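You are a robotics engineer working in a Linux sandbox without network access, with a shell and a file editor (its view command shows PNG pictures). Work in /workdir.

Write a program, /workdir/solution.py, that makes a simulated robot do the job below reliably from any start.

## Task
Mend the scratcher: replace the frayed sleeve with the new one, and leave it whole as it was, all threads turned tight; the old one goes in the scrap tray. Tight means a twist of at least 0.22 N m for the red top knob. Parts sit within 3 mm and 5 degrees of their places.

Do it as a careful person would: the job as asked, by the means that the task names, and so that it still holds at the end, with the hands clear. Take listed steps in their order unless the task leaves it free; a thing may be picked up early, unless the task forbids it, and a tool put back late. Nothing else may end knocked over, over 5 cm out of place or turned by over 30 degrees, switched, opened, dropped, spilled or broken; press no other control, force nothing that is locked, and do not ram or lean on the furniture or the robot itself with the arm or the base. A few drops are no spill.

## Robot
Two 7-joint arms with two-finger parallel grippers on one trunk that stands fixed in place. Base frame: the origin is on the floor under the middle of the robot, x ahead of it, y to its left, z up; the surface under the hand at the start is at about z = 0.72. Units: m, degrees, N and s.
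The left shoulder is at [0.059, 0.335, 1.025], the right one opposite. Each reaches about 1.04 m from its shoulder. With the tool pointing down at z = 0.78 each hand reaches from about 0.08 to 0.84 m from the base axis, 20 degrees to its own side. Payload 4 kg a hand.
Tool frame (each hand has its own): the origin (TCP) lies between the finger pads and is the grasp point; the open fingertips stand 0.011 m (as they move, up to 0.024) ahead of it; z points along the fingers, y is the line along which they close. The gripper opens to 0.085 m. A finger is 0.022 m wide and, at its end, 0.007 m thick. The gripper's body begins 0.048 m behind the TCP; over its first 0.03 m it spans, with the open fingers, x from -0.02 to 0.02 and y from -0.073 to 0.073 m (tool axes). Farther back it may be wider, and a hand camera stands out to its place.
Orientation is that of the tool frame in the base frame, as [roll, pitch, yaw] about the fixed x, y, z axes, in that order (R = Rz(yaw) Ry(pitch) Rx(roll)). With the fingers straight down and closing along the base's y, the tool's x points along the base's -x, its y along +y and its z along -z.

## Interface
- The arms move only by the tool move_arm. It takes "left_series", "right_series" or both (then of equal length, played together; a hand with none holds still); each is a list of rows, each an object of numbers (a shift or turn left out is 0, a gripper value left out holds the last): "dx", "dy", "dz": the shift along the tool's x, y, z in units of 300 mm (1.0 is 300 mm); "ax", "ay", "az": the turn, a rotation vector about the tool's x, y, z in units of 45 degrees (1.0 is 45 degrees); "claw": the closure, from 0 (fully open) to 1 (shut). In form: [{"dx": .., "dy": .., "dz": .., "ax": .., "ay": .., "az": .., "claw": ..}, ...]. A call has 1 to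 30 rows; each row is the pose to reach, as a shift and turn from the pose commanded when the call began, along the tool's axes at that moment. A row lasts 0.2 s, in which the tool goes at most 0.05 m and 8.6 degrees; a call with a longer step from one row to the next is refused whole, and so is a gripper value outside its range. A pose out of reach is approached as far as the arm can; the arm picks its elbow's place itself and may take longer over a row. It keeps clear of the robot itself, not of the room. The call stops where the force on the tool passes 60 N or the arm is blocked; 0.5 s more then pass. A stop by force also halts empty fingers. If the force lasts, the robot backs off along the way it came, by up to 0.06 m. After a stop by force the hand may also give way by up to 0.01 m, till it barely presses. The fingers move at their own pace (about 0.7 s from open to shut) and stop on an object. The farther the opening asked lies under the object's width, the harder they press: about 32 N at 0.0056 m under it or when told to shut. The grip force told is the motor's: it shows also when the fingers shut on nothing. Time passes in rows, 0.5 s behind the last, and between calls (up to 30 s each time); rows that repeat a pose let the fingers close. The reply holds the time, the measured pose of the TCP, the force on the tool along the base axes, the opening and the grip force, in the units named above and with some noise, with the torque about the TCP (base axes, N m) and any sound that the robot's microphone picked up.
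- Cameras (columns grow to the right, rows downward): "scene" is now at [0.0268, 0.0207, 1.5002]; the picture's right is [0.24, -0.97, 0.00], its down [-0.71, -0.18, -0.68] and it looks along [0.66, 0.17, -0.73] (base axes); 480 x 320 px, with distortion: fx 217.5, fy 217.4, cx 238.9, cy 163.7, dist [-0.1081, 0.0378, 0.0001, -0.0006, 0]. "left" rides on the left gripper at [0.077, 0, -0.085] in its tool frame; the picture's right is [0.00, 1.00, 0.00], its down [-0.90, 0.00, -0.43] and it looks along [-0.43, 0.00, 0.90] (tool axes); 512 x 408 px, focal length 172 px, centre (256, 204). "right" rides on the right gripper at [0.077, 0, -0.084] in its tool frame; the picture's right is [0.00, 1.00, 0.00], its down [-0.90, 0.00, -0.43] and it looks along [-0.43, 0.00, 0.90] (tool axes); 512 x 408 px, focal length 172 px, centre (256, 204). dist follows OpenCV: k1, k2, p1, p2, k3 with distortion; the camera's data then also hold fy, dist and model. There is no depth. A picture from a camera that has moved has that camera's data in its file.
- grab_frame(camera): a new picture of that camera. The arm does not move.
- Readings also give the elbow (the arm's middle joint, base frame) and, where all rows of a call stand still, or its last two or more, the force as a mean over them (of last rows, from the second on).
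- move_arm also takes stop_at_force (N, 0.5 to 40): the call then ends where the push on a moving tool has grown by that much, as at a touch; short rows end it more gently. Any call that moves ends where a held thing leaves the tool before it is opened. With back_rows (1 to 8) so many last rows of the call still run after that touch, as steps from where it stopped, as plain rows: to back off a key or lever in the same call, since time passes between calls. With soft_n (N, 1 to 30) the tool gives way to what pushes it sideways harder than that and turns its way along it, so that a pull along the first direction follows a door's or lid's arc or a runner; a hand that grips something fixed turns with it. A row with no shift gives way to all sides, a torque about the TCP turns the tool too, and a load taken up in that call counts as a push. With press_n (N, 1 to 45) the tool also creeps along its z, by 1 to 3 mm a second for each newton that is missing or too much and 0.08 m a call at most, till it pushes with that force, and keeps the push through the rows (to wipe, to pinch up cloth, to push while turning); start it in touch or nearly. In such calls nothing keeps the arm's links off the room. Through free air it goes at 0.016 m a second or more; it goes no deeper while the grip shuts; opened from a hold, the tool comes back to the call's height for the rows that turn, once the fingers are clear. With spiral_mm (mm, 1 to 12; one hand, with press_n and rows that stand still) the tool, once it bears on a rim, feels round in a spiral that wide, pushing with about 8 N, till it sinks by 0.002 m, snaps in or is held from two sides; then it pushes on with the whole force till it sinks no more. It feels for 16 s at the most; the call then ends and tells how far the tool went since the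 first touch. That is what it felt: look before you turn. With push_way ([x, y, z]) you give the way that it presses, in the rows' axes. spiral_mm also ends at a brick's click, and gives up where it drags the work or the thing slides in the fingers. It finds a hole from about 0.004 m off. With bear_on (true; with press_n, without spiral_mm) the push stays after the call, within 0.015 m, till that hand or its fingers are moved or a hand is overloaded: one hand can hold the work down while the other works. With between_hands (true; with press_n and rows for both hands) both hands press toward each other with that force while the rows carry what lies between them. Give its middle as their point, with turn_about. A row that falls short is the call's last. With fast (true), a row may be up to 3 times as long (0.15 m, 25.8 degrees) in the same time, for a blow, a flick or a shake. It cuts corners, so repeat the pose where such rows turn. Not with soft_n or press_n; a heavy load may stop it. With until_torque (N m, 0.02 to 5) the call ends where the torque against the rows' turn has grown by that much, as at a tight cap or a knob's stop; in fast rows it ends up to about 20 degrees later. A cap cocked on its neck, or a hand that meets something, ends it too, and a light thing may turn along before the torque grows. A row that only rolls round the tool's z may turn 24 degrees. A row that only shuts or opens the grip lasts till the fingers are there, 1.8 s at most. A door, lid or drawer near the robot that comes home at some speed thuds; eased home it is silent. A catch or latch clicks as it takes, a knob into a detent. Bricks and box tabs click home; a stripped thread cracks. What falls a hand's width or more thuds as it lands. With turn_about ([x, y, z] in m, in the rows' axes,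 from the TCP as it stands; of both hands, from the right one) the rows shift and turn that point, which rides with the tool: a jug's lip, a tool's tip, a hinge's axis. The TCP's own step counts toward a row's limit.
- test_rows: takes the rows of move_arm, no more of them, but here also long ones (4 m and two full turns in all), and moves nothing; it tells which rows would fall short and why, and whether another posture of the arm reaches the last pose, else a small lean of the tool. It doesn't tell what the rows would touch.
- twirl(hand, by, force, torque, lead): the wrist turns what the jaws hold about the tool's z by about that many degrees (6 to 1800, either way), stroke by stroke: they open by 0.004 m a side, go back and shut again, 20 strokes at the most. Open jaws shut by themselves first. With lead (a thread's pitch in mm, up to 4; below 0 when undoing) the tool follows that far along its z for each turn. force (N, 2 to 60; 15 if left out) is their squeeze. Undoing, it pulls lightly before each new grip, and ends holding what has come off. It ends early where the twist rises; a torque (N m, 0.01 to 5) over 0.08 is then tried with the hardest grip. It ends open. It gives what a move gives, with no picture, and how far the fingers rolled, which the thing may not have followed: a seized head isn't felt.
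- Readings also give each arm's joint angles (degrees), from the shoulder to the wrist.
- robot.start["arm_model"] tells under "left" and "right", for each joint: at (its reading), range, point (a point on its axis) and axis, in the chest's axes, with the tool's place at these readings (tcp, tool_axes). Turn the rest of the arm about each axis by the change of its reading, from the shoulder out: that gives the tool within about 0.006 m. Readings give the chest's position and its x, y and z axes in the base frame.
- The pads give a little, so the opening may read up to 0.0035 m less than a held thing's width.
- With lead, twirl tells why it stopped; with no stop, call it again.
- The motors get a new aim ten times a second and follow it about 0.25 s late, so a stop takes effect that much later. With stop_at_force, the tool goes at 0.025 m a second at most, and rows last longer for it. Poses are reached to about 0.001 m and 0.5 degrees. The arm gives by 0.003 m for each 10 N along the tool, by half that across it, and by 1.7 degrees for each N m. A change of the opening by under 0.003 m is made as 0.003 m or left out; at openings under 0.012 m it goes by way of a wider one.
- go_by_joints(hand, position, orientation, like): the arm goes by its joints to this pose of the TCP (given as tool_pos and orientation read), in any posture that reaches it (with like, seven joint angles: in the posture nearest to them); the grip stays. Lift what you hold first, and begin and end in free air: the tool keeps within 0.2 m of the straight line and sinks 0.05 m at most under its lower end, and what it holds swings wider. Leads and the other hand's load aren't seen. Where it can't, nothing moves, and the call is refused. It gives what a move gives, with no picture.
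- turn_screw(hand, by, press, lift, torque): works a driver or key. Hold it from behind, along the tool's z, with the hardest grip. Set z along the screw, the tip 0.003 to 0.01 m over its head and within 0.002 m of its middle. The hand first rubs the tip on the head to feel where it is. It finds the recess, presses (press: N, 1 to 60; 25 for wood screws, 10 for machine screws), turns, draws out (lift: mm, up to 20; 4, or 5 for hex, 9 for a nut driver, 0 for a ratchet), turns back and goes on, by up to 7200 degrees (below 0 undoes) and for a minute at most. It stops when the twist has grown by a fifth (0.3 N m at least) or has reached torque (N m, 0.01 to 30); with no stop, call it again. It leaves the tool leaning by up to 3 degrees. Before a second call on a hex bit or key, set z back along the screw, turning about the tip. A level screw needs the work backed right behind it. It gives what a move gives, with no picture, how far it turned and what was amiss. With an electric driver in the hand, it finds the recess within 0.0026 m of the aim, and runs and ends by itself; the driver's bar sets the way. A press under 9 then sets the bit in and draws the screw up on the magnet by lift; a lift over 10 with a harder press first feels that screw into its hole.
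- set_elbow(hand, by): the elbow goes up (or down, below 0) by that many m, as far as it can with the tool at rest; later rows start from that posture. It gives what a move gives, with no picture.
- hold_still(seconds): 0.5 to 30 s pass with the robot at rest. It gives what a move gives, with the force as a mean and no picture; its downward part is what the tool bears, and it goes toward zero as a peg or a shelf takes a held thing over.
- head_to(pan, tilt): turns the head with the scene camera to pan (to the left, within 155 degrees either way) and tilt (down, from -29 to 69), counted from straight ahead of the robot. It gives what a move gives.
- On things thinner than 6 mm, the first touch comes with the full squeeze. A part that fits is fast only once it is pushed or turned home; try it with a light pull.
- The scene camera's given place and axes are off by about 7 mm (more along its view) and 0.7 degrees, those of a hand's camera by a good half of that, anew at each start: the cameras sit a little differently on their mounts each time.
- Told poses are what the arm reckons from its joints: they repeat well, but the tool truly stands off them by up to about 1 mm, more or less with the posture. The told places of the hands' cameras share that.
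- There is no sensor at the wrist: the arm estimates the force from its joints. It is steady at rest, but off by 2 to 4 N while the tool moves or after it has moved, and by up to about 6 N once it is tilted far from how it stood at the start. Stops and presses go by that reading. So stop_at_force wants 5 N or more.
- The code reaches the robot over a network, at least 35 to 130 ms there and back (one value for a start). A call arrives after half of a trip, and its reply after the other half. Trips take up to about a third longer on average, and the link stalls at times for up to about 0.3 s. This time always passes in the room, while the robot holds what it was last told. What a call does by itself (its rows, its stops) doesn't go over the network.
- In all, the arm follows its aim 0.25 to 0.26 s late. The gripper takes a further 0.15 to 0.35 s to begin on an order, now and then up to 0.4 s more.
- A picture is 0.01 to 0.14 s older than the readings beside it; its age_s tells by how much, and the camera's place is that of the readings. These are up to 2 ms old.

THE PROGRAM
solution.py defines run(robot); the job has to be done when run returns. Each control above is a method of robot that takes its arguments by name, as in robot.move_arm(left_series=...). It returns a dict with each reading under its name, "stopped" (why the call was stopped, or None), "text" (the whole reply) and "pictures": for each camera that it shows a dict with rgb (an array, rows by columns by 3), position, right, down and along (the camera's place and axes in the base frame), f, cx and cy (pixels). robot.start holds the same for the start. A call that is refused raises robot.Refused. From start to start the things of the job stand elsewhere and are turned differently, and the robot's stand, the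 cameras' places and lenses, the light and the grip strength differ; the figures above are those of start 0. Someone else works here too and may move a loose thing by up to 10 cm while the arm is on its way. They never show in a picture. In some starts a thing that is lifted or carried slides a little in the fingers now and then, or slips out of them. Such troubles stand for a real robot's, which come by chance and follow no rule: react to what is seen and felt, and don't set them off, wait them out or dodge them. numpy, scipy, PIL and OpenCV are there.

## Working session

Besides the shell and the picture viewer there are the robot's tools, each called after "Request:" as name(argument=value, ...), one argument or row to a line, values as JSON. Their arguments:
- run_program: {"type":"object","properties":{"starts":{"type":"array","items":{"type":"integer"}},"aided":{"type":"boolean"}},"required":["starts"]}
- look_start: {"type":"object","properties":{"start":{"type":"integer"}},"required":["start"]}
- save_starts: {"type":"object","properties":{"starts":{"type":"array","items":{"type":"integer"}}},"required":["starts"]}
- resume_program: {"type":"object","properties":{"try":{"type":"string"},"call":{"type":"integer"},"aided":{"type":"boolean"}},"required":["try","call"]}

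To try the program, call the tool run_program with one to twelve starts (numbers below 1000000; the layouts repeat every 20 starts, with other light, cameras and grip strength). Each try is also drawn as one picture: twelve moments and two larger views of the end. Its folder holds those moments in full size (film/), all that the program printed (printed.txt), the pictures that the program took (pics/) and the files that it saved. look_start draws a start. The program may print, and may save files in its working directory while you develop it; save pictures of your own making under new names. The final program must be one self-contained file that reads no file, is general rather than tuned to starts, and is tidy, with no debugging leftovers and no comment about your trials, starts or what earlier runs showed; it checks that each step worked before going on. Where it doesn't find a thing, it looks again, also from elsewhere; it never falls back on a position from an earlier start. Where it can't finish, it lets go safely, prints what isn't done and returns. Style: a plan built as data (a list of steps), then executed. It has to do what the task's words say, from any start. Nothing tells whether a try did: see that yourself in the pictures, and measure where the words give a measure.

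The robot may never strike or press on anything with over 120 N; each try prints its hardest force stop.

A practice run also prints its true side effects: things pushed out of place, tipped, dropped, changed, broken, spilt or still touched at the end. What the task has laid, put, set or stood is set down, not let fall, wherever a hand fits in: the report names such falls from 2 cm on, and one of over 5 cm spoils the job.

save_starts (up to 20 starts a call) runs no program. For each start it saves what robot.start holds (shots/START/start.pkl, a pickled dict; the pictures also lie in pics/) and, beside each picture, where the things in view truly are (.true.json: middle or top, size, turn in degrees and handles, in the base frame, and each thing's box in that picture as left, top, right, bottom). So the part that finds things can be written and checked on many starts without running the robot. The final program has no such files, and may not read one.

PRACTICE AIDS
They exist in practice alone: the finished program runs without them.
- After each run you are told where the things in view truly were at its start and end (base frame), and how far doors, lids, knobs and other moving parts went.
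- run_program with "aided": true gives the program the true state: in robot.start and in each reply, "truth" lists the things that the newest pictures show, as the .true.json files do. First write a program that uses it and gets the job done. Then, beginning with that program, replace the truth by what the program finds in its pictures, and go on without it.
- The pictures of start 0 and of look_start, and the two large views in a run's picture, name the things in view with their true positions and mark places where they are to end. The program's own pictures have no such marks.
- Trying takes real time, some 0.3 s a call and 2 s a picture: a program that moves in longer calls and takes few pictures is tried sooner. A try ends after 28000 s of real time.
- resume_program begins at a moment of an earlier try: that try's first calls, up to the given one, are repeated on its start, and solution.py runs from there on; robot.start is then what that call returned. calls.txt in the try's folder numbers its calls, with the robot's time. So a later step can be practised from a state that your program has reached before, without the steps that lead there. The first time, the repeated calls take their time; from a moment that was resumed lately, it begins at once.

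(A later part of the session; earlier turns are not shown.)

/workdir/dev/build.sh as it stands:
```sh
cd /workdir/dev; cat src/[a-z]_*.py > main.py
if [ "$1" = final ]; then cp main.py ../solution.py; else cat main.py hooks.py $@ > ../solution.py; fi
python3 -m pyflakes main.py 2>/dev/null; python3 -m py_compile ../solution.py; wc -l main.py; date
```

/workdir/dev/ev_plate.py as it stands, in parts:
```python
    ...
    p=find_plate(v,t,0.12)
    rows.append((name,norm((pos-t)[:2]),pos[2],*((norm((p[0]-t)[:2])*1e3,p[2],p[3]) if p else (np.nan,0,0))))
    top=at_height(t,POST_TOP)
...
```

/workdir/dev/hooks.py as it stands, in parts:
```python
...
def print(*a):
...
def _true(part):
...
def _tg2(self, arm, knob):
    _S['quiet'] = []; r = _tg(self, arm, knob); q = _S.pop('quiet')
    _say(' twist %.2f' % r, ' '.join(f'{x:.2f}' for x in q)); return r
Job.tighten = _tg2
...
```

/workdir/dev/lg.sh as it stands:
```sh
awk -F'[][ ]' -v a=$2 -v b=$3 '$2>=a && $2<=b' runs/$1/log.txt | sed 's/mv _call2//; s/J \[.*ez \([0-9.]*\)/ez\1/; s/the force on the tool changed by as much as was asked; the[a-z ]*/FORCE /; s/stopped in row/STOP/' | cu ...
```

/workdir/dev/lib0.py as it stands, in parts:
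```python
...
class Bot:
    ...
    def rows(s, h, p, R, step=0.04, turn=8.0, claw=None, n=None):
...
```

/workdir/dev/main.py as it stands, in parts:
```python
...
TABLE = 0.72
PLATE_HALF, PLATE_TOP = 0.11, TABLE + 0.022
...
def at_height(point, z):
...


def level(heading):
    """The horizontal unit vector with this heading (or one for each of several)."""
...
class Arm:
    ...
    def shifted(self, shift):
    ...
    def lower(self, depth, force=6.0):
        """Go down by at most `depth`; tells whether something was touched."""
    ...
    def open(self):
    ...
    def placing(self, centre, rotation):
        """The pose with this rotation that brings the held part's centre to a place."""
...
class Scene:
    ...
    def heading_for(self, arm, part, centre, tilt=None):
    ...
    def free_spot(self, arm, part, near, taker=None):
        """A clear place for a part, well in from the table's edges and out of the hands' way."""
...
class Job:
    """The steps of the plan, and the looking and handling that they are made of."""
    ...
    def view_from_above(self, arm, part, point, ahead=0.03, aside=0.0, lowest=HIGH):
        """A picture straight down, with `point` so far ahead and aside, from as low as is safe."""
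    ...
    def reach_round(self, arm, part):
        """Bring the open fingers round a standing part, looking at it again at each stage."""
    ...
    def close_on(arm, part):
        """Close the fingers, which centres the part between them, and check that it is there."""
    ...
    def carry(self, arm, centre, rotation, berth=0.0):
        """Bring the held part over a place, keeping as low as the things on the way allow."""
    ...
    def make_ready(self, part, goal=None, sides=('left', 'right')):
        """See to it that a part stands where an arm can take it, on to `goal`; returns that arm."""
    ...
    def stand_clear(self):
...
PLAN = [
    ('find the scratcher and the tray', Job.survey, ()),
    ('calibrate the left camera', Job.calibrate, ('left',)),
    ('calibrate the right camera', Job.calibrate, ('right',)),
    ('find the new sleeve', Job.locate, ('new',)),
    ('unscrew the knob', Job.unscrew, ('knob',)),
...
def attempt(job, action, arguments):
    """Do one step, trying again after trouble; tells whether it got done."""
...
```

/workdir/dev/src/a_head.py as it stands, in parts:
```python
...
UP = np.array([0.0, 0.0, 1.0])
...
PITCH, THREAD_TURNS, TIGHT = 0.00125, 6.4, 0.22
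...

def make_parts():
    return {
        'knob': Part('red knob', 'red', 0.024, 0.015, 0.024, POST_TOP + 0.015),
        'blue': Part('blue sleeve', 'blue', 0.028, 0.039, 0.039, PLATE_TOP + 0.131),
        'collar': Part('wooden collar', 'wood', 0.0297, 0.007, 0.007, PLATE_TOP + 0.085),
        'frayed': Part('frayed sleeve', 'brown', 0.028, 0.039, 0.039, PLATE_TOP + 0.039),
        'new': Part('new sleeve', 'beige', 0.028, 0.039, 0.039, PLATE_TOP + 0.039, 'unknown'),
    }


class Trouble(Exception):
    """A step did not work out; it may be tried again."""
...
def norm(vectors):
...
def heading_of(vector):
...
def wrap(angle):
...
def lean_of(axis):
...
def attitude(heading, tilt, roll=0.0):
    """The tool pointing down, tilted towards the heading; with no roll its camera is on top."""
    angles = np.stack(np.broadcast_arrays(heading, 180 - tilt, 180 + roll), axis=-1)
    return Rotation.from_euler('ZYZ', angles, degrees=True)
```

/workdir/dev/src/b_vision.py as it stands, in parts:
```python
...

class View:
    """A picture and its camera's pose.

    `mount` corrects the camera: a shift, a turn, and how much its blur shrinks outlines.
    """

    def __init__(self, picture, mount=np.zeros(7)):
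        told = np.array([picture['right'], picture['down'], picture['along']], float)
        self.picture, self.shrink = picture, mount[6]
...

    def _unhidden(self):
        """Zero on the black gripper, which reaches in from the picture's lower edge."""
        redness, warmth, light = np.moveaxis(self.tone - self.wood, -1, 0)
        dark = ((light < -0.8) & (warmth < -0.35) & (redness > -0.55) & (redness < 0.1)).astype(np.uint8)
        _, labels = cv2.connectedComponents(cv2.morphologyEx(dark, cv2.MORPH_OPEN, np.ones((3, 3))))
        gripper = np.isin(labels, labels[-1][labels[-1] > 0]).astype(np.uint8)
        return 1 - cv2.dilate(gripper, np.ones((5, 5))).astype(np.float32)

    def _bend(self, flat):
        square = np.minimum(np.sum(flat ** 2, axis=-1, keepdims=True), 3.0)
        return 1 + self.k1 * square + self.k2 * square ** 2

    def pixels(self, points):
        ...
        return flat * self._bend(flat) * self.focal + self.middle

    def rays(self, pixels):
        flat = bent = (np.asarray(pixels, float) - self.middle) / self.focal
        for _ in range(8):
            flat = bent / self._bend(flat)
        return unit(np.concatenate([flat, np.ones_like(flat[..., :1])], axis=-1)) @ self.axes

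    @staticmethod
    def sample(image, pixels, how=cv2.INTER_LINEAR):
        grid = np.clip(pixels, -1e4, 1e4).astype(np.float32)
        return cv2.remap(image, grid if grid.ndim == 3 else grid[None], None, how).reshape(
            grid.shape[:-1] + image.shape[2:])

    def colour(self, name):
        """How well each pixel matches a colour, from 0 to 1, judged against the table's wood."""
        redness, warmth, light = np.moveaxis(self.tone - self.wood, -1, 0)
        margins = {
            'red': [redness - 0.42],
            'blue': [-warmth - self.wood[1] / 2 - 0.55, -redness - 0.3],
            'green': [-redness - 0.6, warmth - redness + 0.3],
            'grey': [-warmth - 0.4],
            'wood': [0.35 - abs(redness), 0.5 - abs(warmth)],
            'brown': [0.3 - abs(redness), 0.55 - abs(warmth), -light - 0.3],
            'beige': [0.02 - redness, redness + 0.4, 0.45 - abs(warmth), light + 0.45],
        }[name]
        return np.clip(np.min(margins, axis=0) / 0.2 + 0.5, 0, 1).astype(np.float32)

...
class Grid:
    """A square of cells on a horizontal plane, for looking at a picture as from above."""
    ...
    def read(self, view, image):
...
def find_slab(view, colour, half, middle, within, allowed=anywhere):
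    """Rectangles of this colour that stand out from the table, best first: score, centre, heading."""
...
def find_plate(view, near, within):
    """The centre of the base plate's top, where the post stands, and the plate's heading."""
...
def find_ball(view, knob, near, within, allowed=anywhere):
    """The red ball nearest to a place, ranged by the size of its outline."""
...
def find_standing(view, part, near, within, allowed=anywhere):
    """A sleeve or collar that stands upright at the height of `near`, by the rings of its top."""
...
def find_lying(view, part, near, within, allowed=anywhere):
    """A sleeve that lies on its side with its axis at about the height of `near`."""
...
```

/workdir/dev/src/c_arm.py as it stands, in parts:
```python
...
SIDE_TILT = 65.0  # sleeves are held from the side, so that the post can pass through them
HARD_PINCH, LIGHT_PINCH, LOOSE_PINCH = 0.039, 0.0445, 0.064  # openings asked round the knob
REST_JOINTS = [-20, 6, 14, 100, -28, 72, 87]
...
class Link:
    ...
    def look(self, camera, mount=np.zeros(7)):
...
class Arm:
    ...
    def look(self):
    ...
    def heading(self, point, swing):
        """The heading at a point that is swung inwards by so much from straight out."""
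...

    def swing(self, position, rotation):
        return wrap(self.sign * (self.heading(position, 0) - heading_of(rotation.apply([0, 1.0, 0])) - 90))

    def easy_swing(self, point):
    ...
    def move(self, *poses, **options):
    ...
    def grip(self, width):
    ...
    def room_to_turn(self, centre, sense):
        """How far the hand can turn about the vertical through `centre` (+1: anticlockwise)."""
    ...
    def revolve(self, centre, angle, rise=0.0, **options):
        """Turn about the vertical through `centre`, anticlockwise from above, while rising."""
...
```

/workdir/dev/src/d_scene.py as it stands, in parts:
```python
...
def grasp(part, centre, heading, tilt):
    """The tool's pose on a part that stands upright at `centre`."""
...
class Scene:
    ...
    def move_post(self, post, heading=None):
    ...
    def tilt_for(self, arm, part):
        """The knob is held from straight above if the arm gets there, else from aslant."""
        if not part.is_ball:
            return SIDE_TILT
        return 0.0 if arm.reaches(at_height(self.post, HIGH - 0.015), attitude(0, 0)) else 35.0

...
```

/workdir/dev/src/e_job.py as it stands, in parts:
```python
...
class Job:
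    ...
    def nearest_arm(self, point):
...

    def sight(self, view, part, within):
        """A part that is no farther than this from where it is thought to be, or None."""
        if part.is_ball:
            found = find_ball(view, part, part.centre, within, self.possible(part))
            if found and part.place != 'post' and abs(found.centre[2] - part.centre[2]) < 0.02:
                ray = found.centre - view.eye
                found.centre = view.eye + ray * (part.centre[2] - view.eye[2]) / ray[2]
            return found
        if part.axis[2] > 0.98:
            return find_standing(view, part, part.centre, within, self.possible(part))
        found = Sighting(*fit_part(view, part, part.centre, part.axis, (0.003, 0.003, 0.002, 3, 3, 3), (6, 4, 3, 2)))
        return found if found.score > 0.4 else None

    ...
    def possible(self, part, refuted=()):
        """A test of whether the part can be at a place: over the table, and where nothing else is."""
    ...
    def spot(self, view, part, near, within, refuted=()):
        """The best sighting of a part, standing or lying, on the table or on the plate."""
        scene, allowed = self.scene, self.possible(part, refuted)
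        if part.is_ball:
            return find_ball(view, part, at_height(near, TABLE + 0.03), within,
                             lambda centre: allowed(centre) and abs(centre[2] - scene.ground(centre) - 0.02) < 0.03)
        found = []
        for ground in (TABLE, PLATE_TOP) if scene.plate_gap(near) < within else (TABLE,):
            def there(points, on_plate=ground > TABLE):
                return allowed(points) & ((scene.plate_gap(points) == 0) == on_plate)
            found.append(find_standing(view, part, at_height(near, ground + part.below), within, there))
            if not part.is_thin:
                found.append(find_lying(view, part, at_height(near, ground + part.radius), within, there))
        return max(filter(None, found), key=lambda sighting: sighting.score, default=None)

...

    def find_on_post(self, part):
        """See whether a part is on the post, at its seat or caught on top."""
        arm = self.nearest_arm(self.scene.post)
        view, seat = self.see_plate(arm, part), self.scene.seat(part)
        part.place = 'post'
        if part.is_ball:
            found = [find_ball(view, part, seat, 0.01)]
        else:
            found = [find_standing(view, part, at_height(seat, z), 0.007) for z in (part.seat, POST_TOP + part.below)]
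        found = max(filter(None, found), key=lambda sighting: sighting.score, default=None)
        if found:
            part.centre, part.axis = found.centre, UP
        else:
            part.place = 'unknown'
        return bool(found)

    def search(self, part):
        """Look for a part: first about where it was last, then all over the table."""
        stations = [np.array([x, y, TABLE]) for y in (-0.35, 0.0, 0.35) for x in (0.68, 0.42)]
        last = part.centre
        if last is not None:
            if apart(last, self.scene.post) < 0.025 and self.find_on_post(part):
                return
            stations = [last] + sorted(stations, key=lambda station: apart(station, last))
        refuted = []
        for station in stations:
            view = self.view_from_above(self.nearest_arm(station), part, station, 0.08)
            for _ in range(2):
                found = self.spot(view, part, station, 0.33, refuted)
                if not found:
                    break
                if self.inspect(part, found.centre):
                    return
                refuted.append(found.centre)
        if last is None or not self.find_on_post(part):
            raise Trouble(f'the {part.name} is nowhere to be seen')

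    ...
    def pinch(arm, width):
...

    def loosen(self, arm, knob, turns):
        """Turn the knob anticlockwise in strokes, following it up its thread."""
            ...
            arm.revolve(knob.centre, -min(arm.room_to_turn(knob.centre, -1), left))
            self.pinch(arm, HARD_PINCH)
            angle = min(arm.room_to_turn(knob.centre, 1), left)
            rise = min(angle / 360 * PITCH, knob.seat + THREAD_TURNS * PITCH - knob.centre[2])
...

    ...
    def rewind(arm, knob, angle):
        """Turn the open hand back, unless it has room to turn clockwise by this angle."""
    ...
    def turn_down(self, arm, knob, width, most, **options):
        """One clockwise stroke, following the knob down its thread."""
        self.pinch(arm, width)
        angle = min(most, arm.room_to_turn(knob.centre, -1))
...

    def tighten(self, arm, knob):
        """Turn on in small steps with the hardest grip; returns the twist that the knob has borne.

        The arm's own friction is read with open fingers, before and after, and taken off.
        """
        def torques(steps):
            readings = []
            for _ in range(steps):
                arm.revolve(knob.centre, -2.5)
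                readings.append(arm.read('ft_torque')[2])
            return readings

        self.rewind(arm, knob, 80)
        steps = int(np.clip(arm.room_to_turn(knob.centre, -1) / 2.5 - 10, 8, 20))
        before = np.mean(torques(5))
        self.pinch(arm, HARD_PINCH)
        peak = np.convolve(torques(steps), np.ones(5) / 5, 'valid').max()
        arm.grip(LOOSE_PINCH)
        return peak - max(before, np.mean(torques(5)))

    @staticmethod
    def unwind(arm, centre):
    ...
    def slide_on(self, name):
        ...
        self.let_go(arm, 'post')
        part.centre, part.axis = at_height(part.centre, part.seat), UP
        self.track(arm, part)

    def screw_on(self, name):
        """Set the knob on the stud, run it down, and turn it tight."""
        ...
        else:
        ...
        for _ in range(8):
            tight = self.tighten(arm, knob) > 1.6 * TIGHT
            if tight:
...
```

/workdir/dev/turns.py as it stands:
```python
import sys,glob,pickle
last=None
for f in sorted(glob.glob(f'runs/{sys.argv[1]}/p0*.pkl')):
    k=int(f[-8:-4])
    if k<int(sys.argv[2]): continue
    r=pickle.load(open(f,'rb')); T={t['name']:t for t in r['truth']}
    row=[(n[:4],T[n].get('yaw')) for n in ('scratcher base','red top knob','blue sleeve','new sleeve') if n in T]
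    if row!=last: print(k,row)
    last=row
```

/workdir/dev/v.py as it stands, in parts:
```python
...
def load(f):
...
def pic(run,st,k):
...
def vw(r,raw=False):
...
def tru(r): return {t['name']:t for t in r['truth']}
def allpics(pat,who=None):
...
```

View /workdir/pics/a.png

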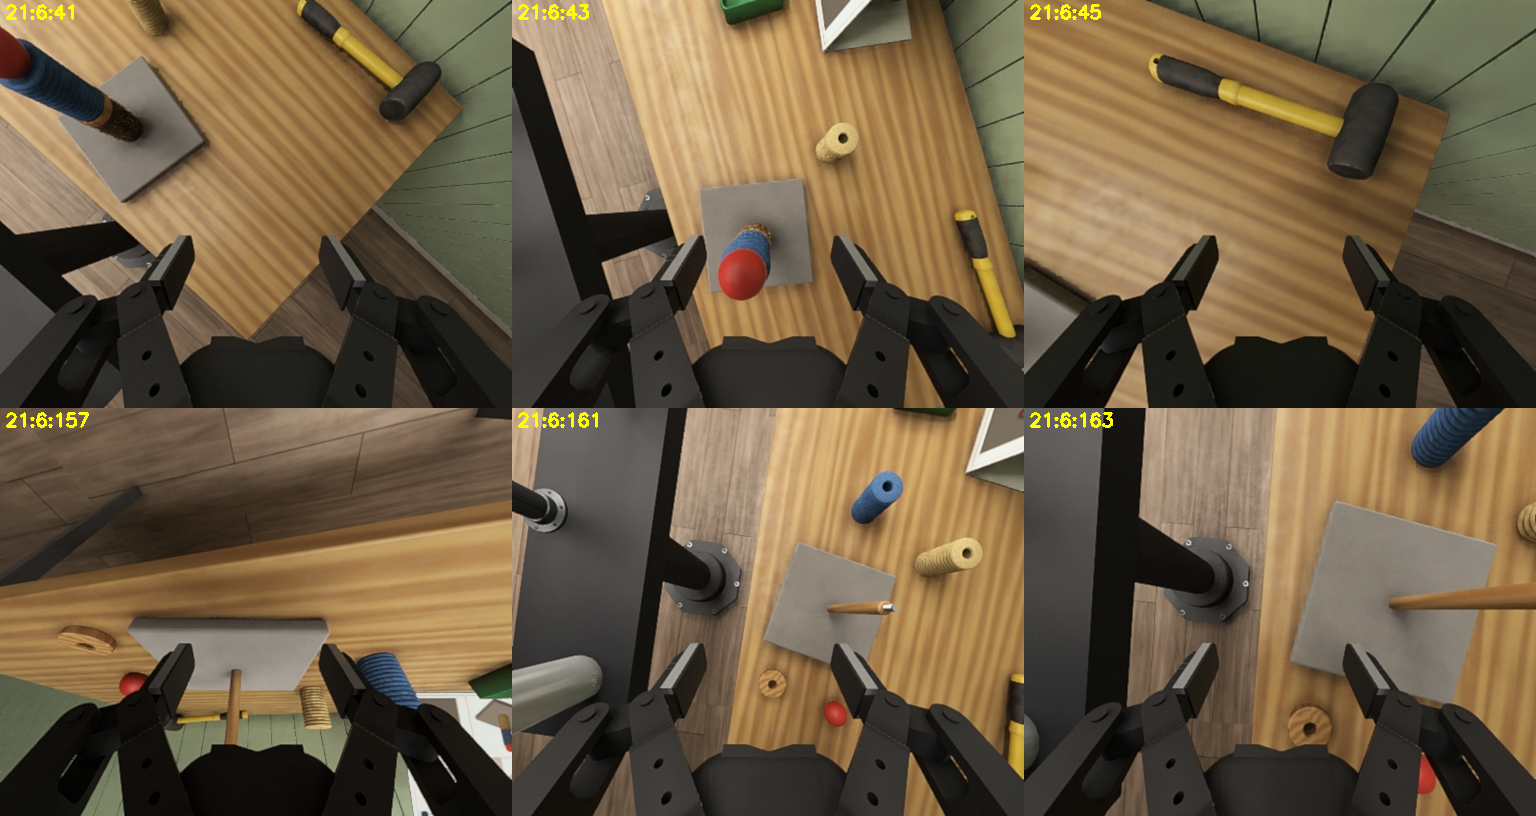

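```bash
cd /workdir && cat > /tmp/z.py <<'EOF'
exec(open('dev/v.py').read())
for name,r in allpics('0[12]*_*'):
    if 'scene' in r['pictures']: continue
    for t in r['truth']:
        if 'sleeve' in t['name'] and t.get('tilt',0)>45: print(name,t['name'][:6],t['tilt'],t['yaw'],r['who'][-4],end='; ')
print(); print(t)
EOF
python3 /tmp/z.py | cut -c1-1500; sh dev/lg.sh 021_start19 322 352 190; sh dev/lg.sh 021_start12 92 99 170; python3 dev/turns.py 021_start12 0 | cut -c1-90 | awk '{k=$4; if(k!=l) print; l=k}'
```

```text
16:0:105 blue s 90 -4.0 look; 16:0:106 blue s 90 -4.0 look; 16:0:108 blue s 90 -4.0 look; 16:0:110 blue s 90 -4.0 look; 16:0:112 blue s 90 -4.0 look; 16:0:120 blue s 90 -4.0 look; 16:0:122 blue s 90 -4.0 look; 16:0:124 blue s 90 -4.0 look; 16:0:126 blue s 90 -4.0 look; 16:0:136 blue s 90 -4.0 look; 16:0:140 blue s 90 -4.0 look; 16:0:142 blue s 90 -4.0 look; 16:0:146 blue s 90 -4.0 look; 16:0:148 blue s 90 -4.0 look; 16:0:152 blue s 90 -4.0 look; 16:0:154 blue s 90 -4.0 look; 
{'name': 'leaflet', 'centre': [0.747, 0.346, 0.853], 'size': [0.42, 0.193, 0.265], 'yaw': -84.0, 'tilt': 0, 'foot_top_z': [0.72, 0.985]}
[322 719s]  mv revolve r 19 [0.6947, -0.0741, 0.9367] F [0.6, -0.4, 1.1] Tz -0.07 w 0.0452 0.4 ez1.21  
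[323 721s]  mv grip r 1 [0.6957, -0.0742, 0.9364] F [1.4, -0.6, 1.7] Tz -0.1 w 0.064 0.2 ez1.21  
[324 725s]  mv revolve r 19 [0.68, -0.0377, 0.9368] F [-1.0, 0.9, 0.3] Tz -0.19 w 0.064 0.0 ez1.23  
[325 726s]  mv grip r 1 [0.6793, -0.0372, 0.9362] F [-2.9, -1.2, -0.5] Tz -0.25 w 0.0456 0.7 ez1.23  
[326 731s]  mv revolve r 19 [0.6948, -0.075, 0.9352] F [-0.5, -0.7, -0.4] Tz 0.26 w 0.0452 0.1 ez1.21  
[327 732s]  mv grip r 1 [0.6949, -0.0739, 0.9355] F [0.2, -0.1, -0.1] Tz 0.18 w 0.064 0.1 ez1.21  
[328 736s]  mv revolve r 19 [0.68, -0.0375, 0.9363] F [0.6, -0.2, 1.0] Tz 0.02 w 0.0643 0.0 ez1.24  
[329 738s]  mv grip r 1 [0.6792, -0.0369, 0.9361] F [-2.5, 0.3, 1.1] Tz -0.2 w 0.0448 0.6 ez1.24  
[330 742s]  mv revolve r 19 [0.6953, -0.075, 0.936] F [1.1, -0.6, 1.7] Tz 0.08 w 0.0444 0.8 ez1.21  
[331 743s]  mv grip r 1 [0.6954, -0.0751, 0.9349] F [1.2, 0.1, 0.6] Tz 0.16 w 0.0643 0.1 ez1.21  
[332 748s]  mv revolve r 19 [0.6796, -0.0372, 0.9357] F [0.0, -0.8, 0.5] Tz -0.07 w 0.0643 0.0 ez1.24  
[333 749s]  mv grip r 1 [0.6791, -0.0364, 0.9353] F [-2.1, 1.2, 2.5] Tz -0.1 w 0.0448 0.8 ez1.24  
[334 753s]  mv revolve r 19 [0.6962, -0.0754, 0.9354] F [0.6, -1.7, 1.7] Tz 0.14 w 0.0448 0.5 ez1.21  
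[335 755s]  mv grip r 1 [0.6961, -0.0749, 0.9347] F [1.2, -0.5, -0.1] Tz 0.07 w 0.064 0.1 ez1.21  
[336 758s]  mv revolve r 12 [0.698, -0.0429, 0.9354] F [0.6, 1.3, 1.3] Tz -0.1 w 0.0636 0.1 ez1.35  
[337 759s]  mv grip r 1 [0.6981, -0.0433, 0.9346] F [0.2, 0.6, -0.1] Tz -0.06 w 0.0448 0.1 ez1.34  
[338 762s]  mv revolve r 12 [0.6969, -0.0749, 0.935] F [0.6, 1.3, 0.3] Tz 0.03 w 0.0448 0.1 ez1.22  
[339 763s]  mv grip r 1 [0.6969, -0.0748, 0.9344] F [0.1, 0.1, 0.2] Tz 0.18 w 0.064 0.1 ez1.22  
[346 771s] ##   the fingers missed the knob
[349 775s]  see plate head (-11.1 -13.2) 
[351 778s]  see plate hand (1.8 2.6) 
[351 778s]  see find_ball red knob (0.6 1.4 -0.1) 0.98 lean 0/0 h 0
[92 222s]  mv carry r 1 [0.5384, -0.0905, 0.7889] F [0.3, 0.2, -0.8] Tz -0.07 w 0.0468 24.6 ez1.3   load err (0.8 0.0 0.7) tilt 0 est 0.3
[93 225s]  mv lower r 15 [0.5381, -0.09, 0.7422] F [-0.7, -0.7, 2.6] Tz -0.1 w 0.0463 25.0 ez1.28 STOP 11 (right hand): FORCE (1.5 0.5 -0.0) tilt 0 est 0.2
[94 227s]  mv grip r 1 [0.5381, -0.09, 0.7422] F [-0.5, -0.7, 1.9] Tz -0.1 w 0.0853 0.0 ez1.28  
[95 228s]  mv let_go r 3 [0.5381, -0.0899, 0.7844] F [0.9, 0.7, -0.8] Tz -0.09 w 0.0853 0.0 ez1.3  
[96 228s]  see find_ball red knob (0.5 -0.3 -1.8) 1.00 lean 0/0 h 0
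[96 228s] ## take off the blue sleeve
[97 233s]  mv travel r 21 [0.4005, -0.2061, 0.9737] F [-3.3, -2.2, 3.9] Tz -0.59 w 0.0853 0.1 ez1.26  
[98 233s]  see plate hand (-4.6 59.7) 
[98 233s]  see find_standing blue sleeve NONE
[98 233s] ##   the blue sleeve is not where it was
[99 233s]  see plate head (6.6 4.6) 
4 [('scra', -88.0), ('red ', -88.0), ('blue', -88.0), ('new ', 128.0)]
```

```bash
cd /workdir && sh dev/lg.sh 021_start19 280 322 150 | grep -v "mv grip" | cut -c1-140; python3 dev/turns.py 021_start12 0 | cut -c1-40 | awk '{k=$3; if(k!=l) print; l=k}'; python3 dev/show.py 2 1 21:12:98 21:12:101
```

```text
[280 595s]  mv revolve r 19 [0.6834, -0.0609, 0.9418] F [-0.2, -0.1, 1.1] Tz 0.02 w 0.0643 0.1 ez1.24  
[282 601s]  mv revolve r 19 [0.6802, -0.0572, 0.941] F [2.2, -3.8, 1.5] Tz -0.14 w 0.0472 17.7 ez1.2  
[284 607s]  mv revolve r 19 [0.6824, -0.0591, 0.9409] F [-1.1, -0.9, 1.1] Tz -0.22 w 0.0643 0.1 ez1.24  
[286 613s]  mv revolve r 19 [0.6811, -0.0585, 0.9405] F [3.0, -4.8, 1.5] Tz 0.06 w 0.0464 16.1 ez1.21  
[288 619s]  mv revolve r 19 [0.6817, -0.0573, 0.9411] F [-1.1, 1.4, 1.1] Tz -0.1 w 0.0643 0.0 ez1.24  
[290 625s]  mv revolve r 19 [0.6825, -0.0606, 0.9403] F [3.2, -3.4, -0.8] Tz -0.04 w 0.046 17.4 ez1.21  
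[292 631s]  mv revolve r 19 [0.6823, -0.0557, 0.9406] F [-1.5, 0.5, 0.9] Tz -0.33 w 0.0643 0.1 ez1.24  
[294 638s]  mv revolve r 19 [0.6835, -0.0619, 0.9394] F [1.3, -3.7, 0.8] Tz 0.05 w 0.046 27.4 ez1.21  
[296 644s]  mv revolve r 19 [0.682, -0.0536, 0.9402] F [-0.8, 0.0, 0.0] Tz -0.26 w 0.064 0.1 ez1.24  
[298 650s]  mv revolve r 19 [0.6846, -0.0637, 0.9393] F [0.7, -4.2, 1.0] Tz -0.02 w 0.046 26.9 ez1.21  
[300 656s]  mv revolve r 19 [0.682, -0.0524, 0.9392] F [-0.5, 0.3, 1.4] Tz -0.17 w 0.064 0.1 ez1.24  
[302 661s]  mv revolve r 19 [0.6858, -0.0652, 0.9387] F [-2.0, -4.6, -0.5] Tz 0.0 w 0.046 27.7 ez1.21  
[304 668s]  mv revolve r 19 [0.6825, -0.0493, 0.9395] F [-1.8, 0.9, 0.0] Tz -0.26 w 0.064 0.0 ez1.24  
[306 673s]  mv revolve r 19 [0.6868, -0.0679, 0.9374] F [-0.7, -3.0, -0.1] Tz 0.0 w 0.046 27.2 ez1.21  
[308 679s]  mv revolve r 19 [0.6824, -0.0459, 0.9383] F [-0.5, -0.5, 1.2] Tz -0.05 w 0.064 0.1 ez1.23  
[310 685s]  mv revolve r 19 [0.6934, -0.0733, 0.939] F [-2.0, -3.7, 0.6] Tz 0.14 w 0.0456 2.2 ez1.21  
[312 691s]  mv revolve r 19 [0.681, -0.0366, 0.9387] F [-0.9, 0.5, 0.9] Tz -0.19 w 0.064 0.2 ez1.23  
[314 696s]  mv revolve r 19 [0.6949, -0.0737, 0.9383] F [-0.8, -1.9, 2.0] Tz 0.04 w 0.0456 1.2 ez1.22  
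[316 702s]  mv revolve r 19 [0.6804, -0.0376, 0.9368] F [-0.7, 0.0, 2.0] Tz -0.14 w 0.0643 0.0 ez1.23  
[318 708s]  mv revolve r 19 [0.695, -0.0745, 0.9374] F [0.4, -2.0, 2.0] Tz 0.13 w 0.0448 1.4 ez1.21  
[320 714s]  mv revolve r 19 [0.68, -0.0376, 0.9377] F [-1.2, 0.0, 2.0] Tz -0.33 w 0.064 0.0 ez1.24  
[322 719s]  mv revolve r 19 [0.6947, -0.0741, 0.9367] F [0.6, -0.4, 1.1] Tz -0.07 w 0.0452 0.4 ez1.21  
4 [('scra', -88.0), ('red ', -88.0), ('b
91 [('scra', -87.0), ('red ', -120.0), (
374 [('scra', -95.0), ('red ', -9.0), ('
```

View /workdir/pics/a.png

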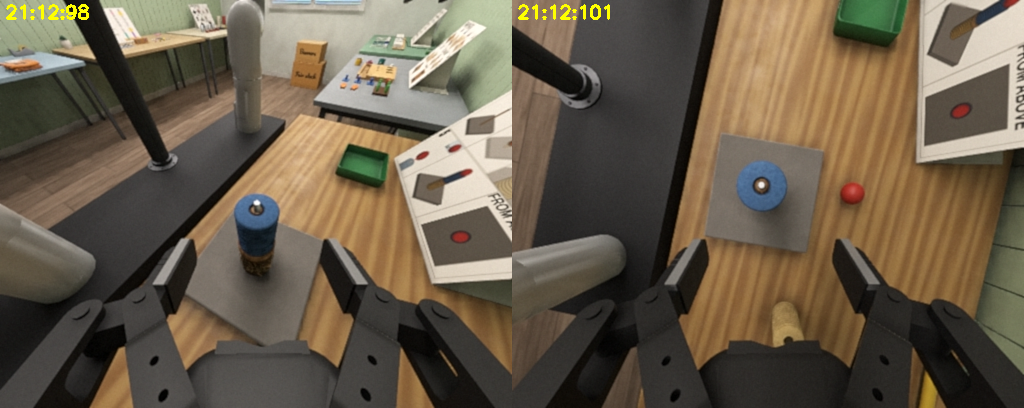

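```bash
cd /workdir && cat > /tmp/z.py <<'EOF'
exec(open('dev/v.py').read())
r=pic(21,12,98); v=vw(r); T=tru(r); t=np.array(T['scratcher base']['centre']); print(t,T['scratcher base']['yaw'],v.wood)
for m in find_slab(v,'grey',(PLATE_HALF,PLATE_HALF),at_height(t,PLATE_TOP-0.008),0.12)[:4]: print(np.round(m[0],2),m[1]-t,m[2])
print(v.sample(v.tone,v.pixels(at_height(t,PLATE_TOP)+level(np.arange(0,360,60.))*0.08))-v.wood)
g=Grid(at_height(t,PLATE_TOP-0.008),0.3,0.0015)
cv2.imwrite('pics/a.png',np.hstack([g.read(v,v.picture['rgb'])[...,::-1],np.dstack([g.read(v,v.colour('grey'))*255]*2+[g.read(v,v.clear)*255]).astype(np.uint8)]))
# plate tone relative to the wood in all runs
out=[]
for name,r in allpics('0[12][17]_*','see_post see_plate'):
    T=tru(r)
    if 'scratcher base' not in T or 'scene' in r['pictures']: continue
    v=vw(r); t=at_height(T['scratcher base']['centre'],PLATE_TOP)
    x=np.median(v.sample(v.tone,v.pixels(t+level(np.arange(0,360,20.))*0.08)),axis=0)
    out.append((name.rsplit(':',1)[0],*x,*v.wood))
seen=set()
for o in out:
    if o[0] not in seen: seen.add(o[0]); print(o[0],np.round(o[1:],2))
EOF
python3 /tmp/z.py
```

```text
[ 0.356 -0.13   0.822] -87.0 [0.2195 0.5521 4.9916]
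0.3 [-0.005  0.06  -0.088] 0.0
0.29 [ 0.     0.005 -0.088] 5.0
0.26 [ 0.     0.005 -0.088] 10.0
0.22 [ 0.     0.055 -0.088] 85.0
[[-0.1524 -0.3911 -0.2622]
 [-0.1514 -0.4002 -0.1269]
 [-0.4883 -1.0723 -0.3866]
 [-0.1541 -0.4096 -0.1354]
 [-0.1497 -0.4066 -0.1355]
 [-0.1431 -0.3811 -0.4315]]
17:0 [0.04 0.11 5.02 0.2  0.56 5.06]
17:1 [0.05 0.16 4.84 0.22 0.64 4.92]
17:12 [0.07 0.15 4.76 0.22 0.56 4.86]
17:19 [0.06 0.21 4.91 0.21 0.63 5.02]
17:2 [0.04 0.07 4.86 0.21 0.55 4.91]
17:3 [0.04 0.12 4.78 0.2  0.6  4.85]
21:1 [0.05 0.16 4.89 0.22 0.64 4.96]
21:12 [0.07 0.15 4.86 0.22 0.55 5.03]
21:19 [0.06 0.21 4.88 0.24 0.76 4.95]
21:4 [0.07 0.17 4.85 0.24 0.65 4.95]
21:5 [0.07 0.17 4.87 0.23 0.65 5.01]
21:7 [-0.04  0.01  5.    0.14  0.52  5.  ]
21:8 [0.1  0.22 5.02 0.26 0.71 5.05]
```

View /workdir/pics/a.png

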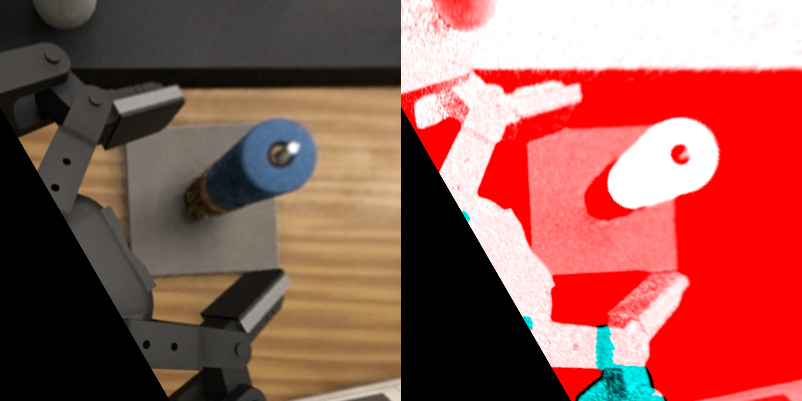

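```bash
cd /workdir && cat > /tmp/z.py <<'EOF'
exec(open('dev/v.py').read())
acc={}
for name,r in allpics('0[12][17]_*','view_from_above see_plate see_post'):
    side=list(r['pictures'])[0]
    if side=='scene' or r['readings'][side+'_grip_width']<0.08: continue
    rgb=r['pictures'][side]['rgb'].astype(np.float32)
    acc.setdefault((name.rsplit(':',1)[0],side),[]).append(((rgb[...,0]-rgb[...,2])/(rgb[...,0]+10)<0.2))
m=np.array([np.mean(a,axis=0)>0.9 for a in acc.values() if len(a)>=4]); print(len(m))
im=np.dstack([m.mean(0)*255]*3).astype(np.uint8); im[m.any(0),2]=255
half=[(0,330),(52,330),(62,322),(64,232),(80,228),(118,264),(185,288),(256,368),(256,408),(0,408)]
half=np.array([(0,333),(75,333),(80,300),(60,275),(60,230),(82,230),(118,266),(180,288),(256,368),(256,408)])
poly=np.vstack([half,half[::-1]*[-1,1]])+[256,0]
im=cv2.resize(im,None,fx=2,fy=2); cv2.polylines(im,[poly*2],True,(0,255,0),1)
cv2.imwrite('pics/a.png',im[400:])
EOF
python3 /tmp/z.py
```

```text
16
```

View /workdir/pics/a.png

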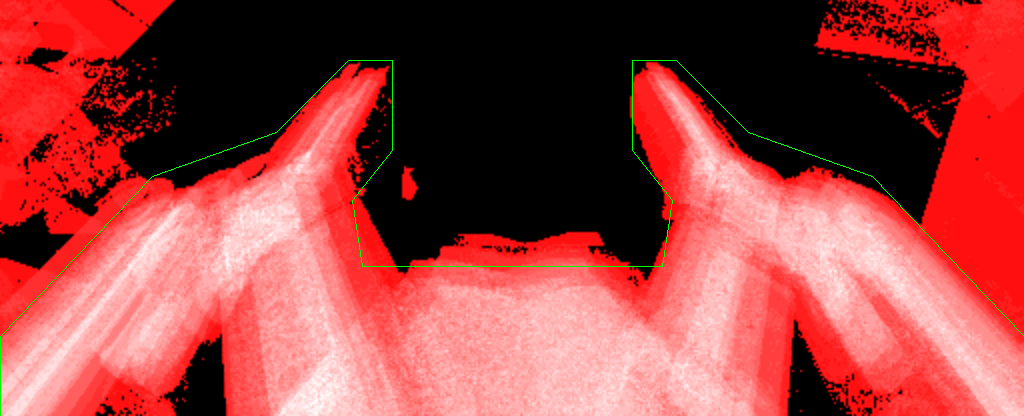

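```bash
cd /workdir && cat > dev/ed.py <<'EOF'
def edit(p, pairs):
    p='/workdir/dev/src/'+p; s=open(p).read()
    for a,b in pairs:
        if isinstance(a,tuple):
            i=s.index(a[0]); j=s.index(a[1],i); s=s[:i]+b+s[j:]
        else:
            assert s.count(a)==1,(p,a,s.count(a)); s=s.replace(a,b)
    open(p,'w').write(s)
EOF
python3 - <<'EOF'
exec(open('dev/ed.py').read())
edit('b_vision.py',[
("class View:",'''# Round the right half of the gripper in a hand camera's picture: columns from the middle, and rows.
GRIPPER = np.array([(0, 315), (55, 315), (55, 225), (85, 225), (120, 262), (185, 280), (256, 355), (256, 410)])


class View:'''),
(("    def _unhidden","    def _bend"),'''    def _unhidden(self):
        """Zero on the colourless gripper, which reaches into a hand camera's picture."""
        gripper = np.zeros(self.tone.shape[:2], np.uint8)
        if not self.k1:
            cv2.fillPoly(gripper, [np.vstack([GRIPPER, GRIPPER[::-1] * [-1, 1]]) + [256, 0]], 1)
        gripper &= (self.colour('grey') > 0.5)
        return 1 - cv2.dilate(cv2.medianBlur(gripper, 5), np.ones((5, 5))).astype(np.float32)

'''),
("'grey': [-warmth - 0.4],","'grey': [-warmth - 0.29, self.tone[..., 1] + 0.35],"),
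])
edit('c_arm.py',[
("""    def swing(self, position, rotation):
        return wrap(self.sign * (self.heading(position, 0) - heading_of(rotation.apply([0, 1.0, 0])) - 90))
""","""    def swing(self, position, rotation):
        return wrap(self.sign * (self.heading(position, 0) - facing(rotation)))
"""),
])
edit('a_head.py',[
("    return Rotation.from_euler('ZYZ', angles, degrees=True)\n",'''    return Rotation.from_euler('ZYZ', angles, degrees=True)


def facing(rotation):
    """The heading of an attitude."""
    return heading_of(rotation.apply([0, 1.0, 0])) + 90
'''),
])
edit('e_job.py',[
(("    def sight(","    @staticmethod\n    def track_load"),'''    def sight(self, view, part, near, within):
        """A part, lying as it is thought to, that is no farther than this from a place."""
        if part.is_ball:
            found = find_ball(view, part, near, within, self.possible(part))
            if found and part.place != 'post' and abs(found.centre[2] - near[2]) < 0.02:
                ray = found.centre - view.eye
                found.centre = view.eye + ray * (near[2] - view.eye[2]) / ray[2]
            return found
        if part.axis[2] > 0.98:
            return find_standing(view, part, near, within, self.possible(part))
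        return find_lying(view, part, near, within, self.possible(part))

    def track(self, arm, part, required=True):
        """Measure a part anew with the hand camera; tells how far it is from where it was thought."""
        view, before, scene = arm.look(), part.centre, self.scene
        found = self.sight(view, part, before, 0.012)
        if not found or found.score < 0.3:
            plate = part.place == 'post' and find_plate(view, scene.post, 0.12)
            near, within = (at_height(plate[0], before[2]), 0.012) if plate else (before, 0.12)
            found = best_of([found, self.sight(view, part, near, within)]) if plate or part.place != 'post' else found
        if found:
            part.centre, part.axis = found.centre, found.axis * np.sign(found.axis @ part.axis)
            if part.place == 'post':
                scene.move_post(found.centre)
        elif required:
            part.place = 'unknown'
            raise Trouble(f'the {part.name} is not where it was')
        return norm(part.centre - before)

'''),
("        return max(filter(None, found), key=lambda sighting: sighting.score, default=None)","        return best_of(found)"),
("        found = max(filter(None, found), key=lambda sighting: sighting.score, default=None)","        found = best_of(found)"),
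("""    def find_on_post(self, part):
        \"\"\"See whether a part is on the post, at its seat or caught on top.\"\"\"
        arm = self.nearest_arm(self.scene.post)
""","""    def find_on_post(self, arm, part):
        \"\"\"See whether a part is on the post, at its seat or caught on top.\"\"\"
"""),
("< 0.025 and self.find_on_post(part):","< 0.025 and self.find_on_post(self.nearest_arm(last), part):"),
("not self.find_on_post(part):","not self.find_on_post(self.nearest_arm(self.scene.post), part):"),
("""        part.centre, part.axis = at_height(part.centre, part.seat), UP
        self.track(arm, part)

    def screw_on""","""        if not self.find_on_post(arm, part) or part.centre[2] > part.seat + 0.003:
            raise Trouble(f'the {part.name} is not on its seat')

    def screw_on"""),
(("    @staticmethod\n    def pinch","    def loosen"),'''    def pinch(self, arm, knob, width):
        """Centre the fingers on the knob if they are open, and close them."""
        pose = grasp(knob, knob.centre, facing(arm.aim[1]), round(lean_of(arm.aim[1].apply(-UP)) / SLANT) * SLANT)
        if arm.read('grip_width') > 0.055 and norm(pose[0] - arm.aim[0]) > 0.0008:
            arm.move(pose)
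        if abs(arm.grip(width) - 0.047) > 0.003:
            raise Trouble('the fingers missed the knob')

'''),
("            self.pinch(arm, HARD_PINCH)\n            angle","            self.pinch(arm, knob, HARD_PINCH)\n            angle"),
("        self.pinch(arm, width)","        self.pinch(arm, knob, width)"),
(("    def tighten(","    @staticmethod\n    def unwind"),'''    def tighten(self, arm, knob):
        """Turn on in small steps with the hardest grip; tells whether the knob bore enough twist.

        The arm's own friction is read with open fingers, before and after, and taken off.
        """
        def step():
            arm.revolve(knob.centre, -2.5)
            return arm.read('ft_torque')[2]

        self.rewind(arm, knob, 80)
        steps = int(np.clip(arm.room_to_turn(knob.centre, -1) / 2.5 - 10, 8, 20))
        idle = np.mean([step() for _ in range(5)])
        self.pinch(arm, knob, HARD_PINCH)
        torques = [step() for _ in range(5)]
        while np.mean(torques[-5:]) - idle < 1.75 * TIGHT and len(torques) < steps:
            torques.append(step())
        arm.grip(LOOSE_PINCH)
        idle = max(idle, np.mean([step() for _ in range(5)]))
        return np.convolve(torques, np.ones(5) / 5, 'valid').max() - idle > 1.5 * TIGHT

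'''),
("self.tighten(arm, knob) > 1.6 * TIGHT","self.tighten(arm, knob)"),
("    def pinch(self, arm, knob, width):","    @staticmethod\n    def pinch(arm, knob, width):"),
])
edit('a_head.py',[("def make_parts","def best_of(sightings):\n    return max(filter(None, sightings), key=lambda sighting: sighting.score, default=None)\n\n\ndef make_parts")])
edit('c_arm.py',[("HARD_PINCH, LIGHT","SLANT = 35.0  # the tilt at which the knob is held where the arm cannot get straight above it\nHARD_PINCH, LIGHT")])
edit('d_scene.py',[("attitude(0, 0)) else 35.0","attitude(0, 0)) else SLANT")])
s=open('dev/hooks.py').read().replace("' twist %.2f' % r","' twist', r"); open('dev/hooks.py','w').write(s)
EOF
sed -i 's/p\[2\],p\[3\]) if p/0,0) if p/' dev/ev_plate.py; python3 dev/ev_plate.py '0[12][17]_*' | grep -v "\] 0\.[0-9]*$"; python3 dev/ev_held.py '017_*' | cut -c1-58 | awk '{if ($NF<0.8 || $0~/NONE/) print}'; cat dev/t_head.py
```

```text
grasp 146 miss 29 [1.5 4.3 5.3]
low 81 miss 27 [ 3.4  5.4 19. ]
high 117 miss 0 [2.2 3.7 6.1]
17:1:102 [0.11 0.97 4.86 0.   0.  ]
17:19:131 [0.11 0.97 5.01 0.   0.  ]
17:19:185 [0.11 0.97 4.76 0.   0.  ]
17:3:117 [0.08 0.86 4.81 0.   0.  ]
17:3:198 [0.07 0.86 5.37 0.   0.  ]
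21:1:104 [0.11 0.98 4.86 0.   0.  ]
21:1:126 [0.   0.8  4.54 0.   0.  ]
21:19:36 [0.   0.94 4.76 0.   0.  ]
21:19:133 [0.11 0.97 6.13 0.   0.  ]
21:4:111 [0.08 0.86 5.04 0.   0.  ]
21:4:131 [0.   0.8  5.29 0.   0.  ]
21:4:166 [0.07 0.81 5.94 0.   0.  ]
21:4:186 [0.08 0.86 5.46 0.   0.  ]
21:4:218 [0.   0.95 4.98 0.   0.  ]
21:6:119 [ 0.08  0.86 18.98  0.    0.  ]
21:6:137 [0.07 0.81 5.89 0.   0.  ]
21:6:139 [0.   0.8  5.24 0.   0.  ]
21:7:112 [0.08 0.85 6.23 0.   0.  ]
21:7:131 [0.07 0.81 6.63 0.   0.  ]
21:7:133 [0.   0.8  5.01 0.   0.  ]
21:7:193 [0.   0.95 4.61 0.   0.  ]
21:7:219 [0.   0.97 5.05 0.   0.  ]
21:7:221 [0.   0.95 4.8  0.   0.  ]
17:19:155  frayed tilt  0 |  0.6  0.5 -1.6  p -0.2  s 0.78
17:2:111   collar tilt  0 |  1.2  0.0 -0.5  p -0.8  s 0.78
17:2:113   collar tilt  0 |  0.9 -0.5 -2.1  p -2.2  s 0.71
17:2:130   frayed tilt  0 |  0.1 -0.5 -0.4  p -0.4  s 0.71
17:2:132   frayed tilt  0 |  0.0 -0.5  0.2  p -0.4  s 0.68
exec(open('dev/v.py').read())
import time
for s in range(20):
    d=pickle.load(open(f'shots/{s}/start.pkl','rb')); v=View(d['pictures']['scene'])
    T={t['name']:t for t in (lambda j:j if isinstance(j,list) else j['things'])(json.load(open(glob.glob(f'shots/{s}/pics/*scene.true.json')[0])))}
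    t0=time.time(); r=find_plate(v,np.array([0.55,0,0]),0.45); t=find_tray(v,np.array([0.55,0.2,0]),0.5)
    b=find_ball(v,P['knob'],at_height(r[0],0.927),0.03) if r else None
    print(s,np.round(v.wood,2),*(r and (np.round((r[0]-T['scratcher base']['centre'])[:2]*1e3),round((r[1]-T['scratcher base']['yaw']+45)%90-45),round(r[2],2),round(r[3],2)) or [None]),'|',*(t and (np.round((t[0]-T['claw scrap']['top'])[:2]*1e3) if 'claw scrap' in T else None,t[1],round(t[2],2))or [None]),'|',*(b and (np.round((b[0]-r[0])*1e3),round(b[1],2))or [None]),round(time.time()-t0,1))
```

```bash
cd /workdir && cat > dev/exp_lay.py <<'EOF'

def run(robot):
    job = Job(robot); scene = job.scene; rng = np.random.default_rng(int(robot.start['left_tool_pos'][0] * 1e5))
    for title, action, arguments in PLAN[:3] + PLAN[4:5]:
        attempt(job, action, arguments)
    new = job.parts['new']
    for _ in range(3):
        job.link.look('scene')
    new.place, new.centre = 'table', _true(new)
    def lay(job, name):
        part = job.parts[name]
        arm = job.make_ready(part); job.reach_round(arm, part); job.close_on(arm, part)
        spot = scene.free_spot(arm, part, scene.post + rng.normal(size=3) * 0.15)
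        h = scene.heading_for(arm, part, spot)
        job.carry(arm, spot, attitude(h, 65))
        arm.move(arm.placing(spot + UP * 0.06, attitude(h + rng.uniform(-40, 40), -5)))
        arm.lower(0.08); arm.load = None; arm.open(); arm.move(arm.shifted(UP * 0.1))
        arm.look(); part.place, part.centre, part.axis = 'table', _true(part), level(h)
    attempt(job, lay, ('new',)); attempt(job, lay, ('blue',)); attempt(job, Job.put_aside, ('collar',)); attempt(job, lay, ('frayed',))
    def lay_data(job):
        for name in ('new', 'blue', 'frayed'):
            part = job.parts[name]; arm = job.nearest_arm(part.centre)
            for ahead, low in ((0.03, 0.14), (0.0, 0.09), (0.06, 0.09)):
                job.view_from_above(arm, part, part.centre, ahead, lowest=TABLE + low)
        for y in (-0.35, 0, 0.35):
            for x in (0.68, 0.42):
                st = np.array([x, y, TABLE]); job.view_from_above(job.nearest_arm(st), new, st, 0.08)
        job.stand_clear(); job.link.look('scene')
    attempt(job, lay_data, ())
EOF
sh dev/build.sh exp_lay.py; cat > dev/ev_head.py <<'EOF'
import sys
exec(open('dev/v.py').read())
errs=[]
for name,r in allpics(sys.argv[1]):
    T=tru(r)
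    if 'scene' not in r['pictures'] or 'scratcher base' not in T: continue
    v=vw(r); t=np.array(T['scratcher base']['centre'])
    first='survey' in r['who']
    p=find_plate(v,np.array([.55,0]),0.45) if first else find_plate(v,t,0.13)
    if first: e0=p[0]-t if p else 0*t; print('\n',name,np.round(e0[:2]*1e3),end=' ')
    else: print(p and int(norm((p[0]-t-e0)[:2])*1e3),end=' ')
print()
for s in range(20):
    d=pickle.load(open(f'shots/{s}/start.pkl','rb')); v=View(d['pictures']['scene'])
    T={t['name']:t for t in (lambda j:j if isinstance(j,list) else j['things'])(json.load(open(glob.glob(f'shots/{s}/pics/*scene.true.json')[0])))}
    p=find_plate(v,np.array([.55,0]),0.45); print(p and int(norm((p[0]-T['scratcher base']['centre'])[:2])*1e3),end=' ')
EOF
python3 dev/ev_head.py '0[12][17]_*'
```

```text
1660 main.py
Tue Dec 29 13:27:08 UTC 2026

 17:0:4 [-6. -5.] 0 1 5 4 5 4 1 1 0 
 17:1:4 [15. -0.] 6 10 0 0 0 0 0 0 0 0 0 10 
 17:12:4 [6. 5.] 3 0 5 6 6 5 5 0 0 3 1 4 0 4 4 0 5 0 0 0 0 5 5 0 0 
 17:19:4 [-11. -12.] 0 0 6 6 6 5 3 1 2 1 1 1 1 1 0 1 0 
 17:2:4 [6. 2.] 0 0 0 0 0 0 0 0 0 0 0 0 0 0 0 
 17:3:4 [ 3. 18.] 0 0 0 0 0 0 0 0 0 0 0 0 0 0 0 1 2 
 21:1:4 [15. -0.] 0 0 0 0 0 0 0 0 0 10 
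 21:12:4 [6. 5.] 0 5 0 5 1 5 1 1 1 1 1 1 
 21:19:4 [-11. -12.] 0 0 4 5 5 6 6 5 4 1 0 1 
 21:4:4 [  1. -13.] 0 0 0 0 0 0 10 0 0 
 21:5:4 [ 3. -3.] 0 0 0 0 0 0 0 0 0 0 
 21:6:4 [-12.   5.] 0 0 0 0 0 0 0 0 0 0 
 21:7:4 [-2.  1.] 0 0 0 0 0 0 0 0 0 
 21:8:4 [4. 8.] 0 0 0 0 0 0 0 0 0 
6 15 7 16 12 4 11 1 8 8 9 17 5 10 12 5 8 15 16 17 
```

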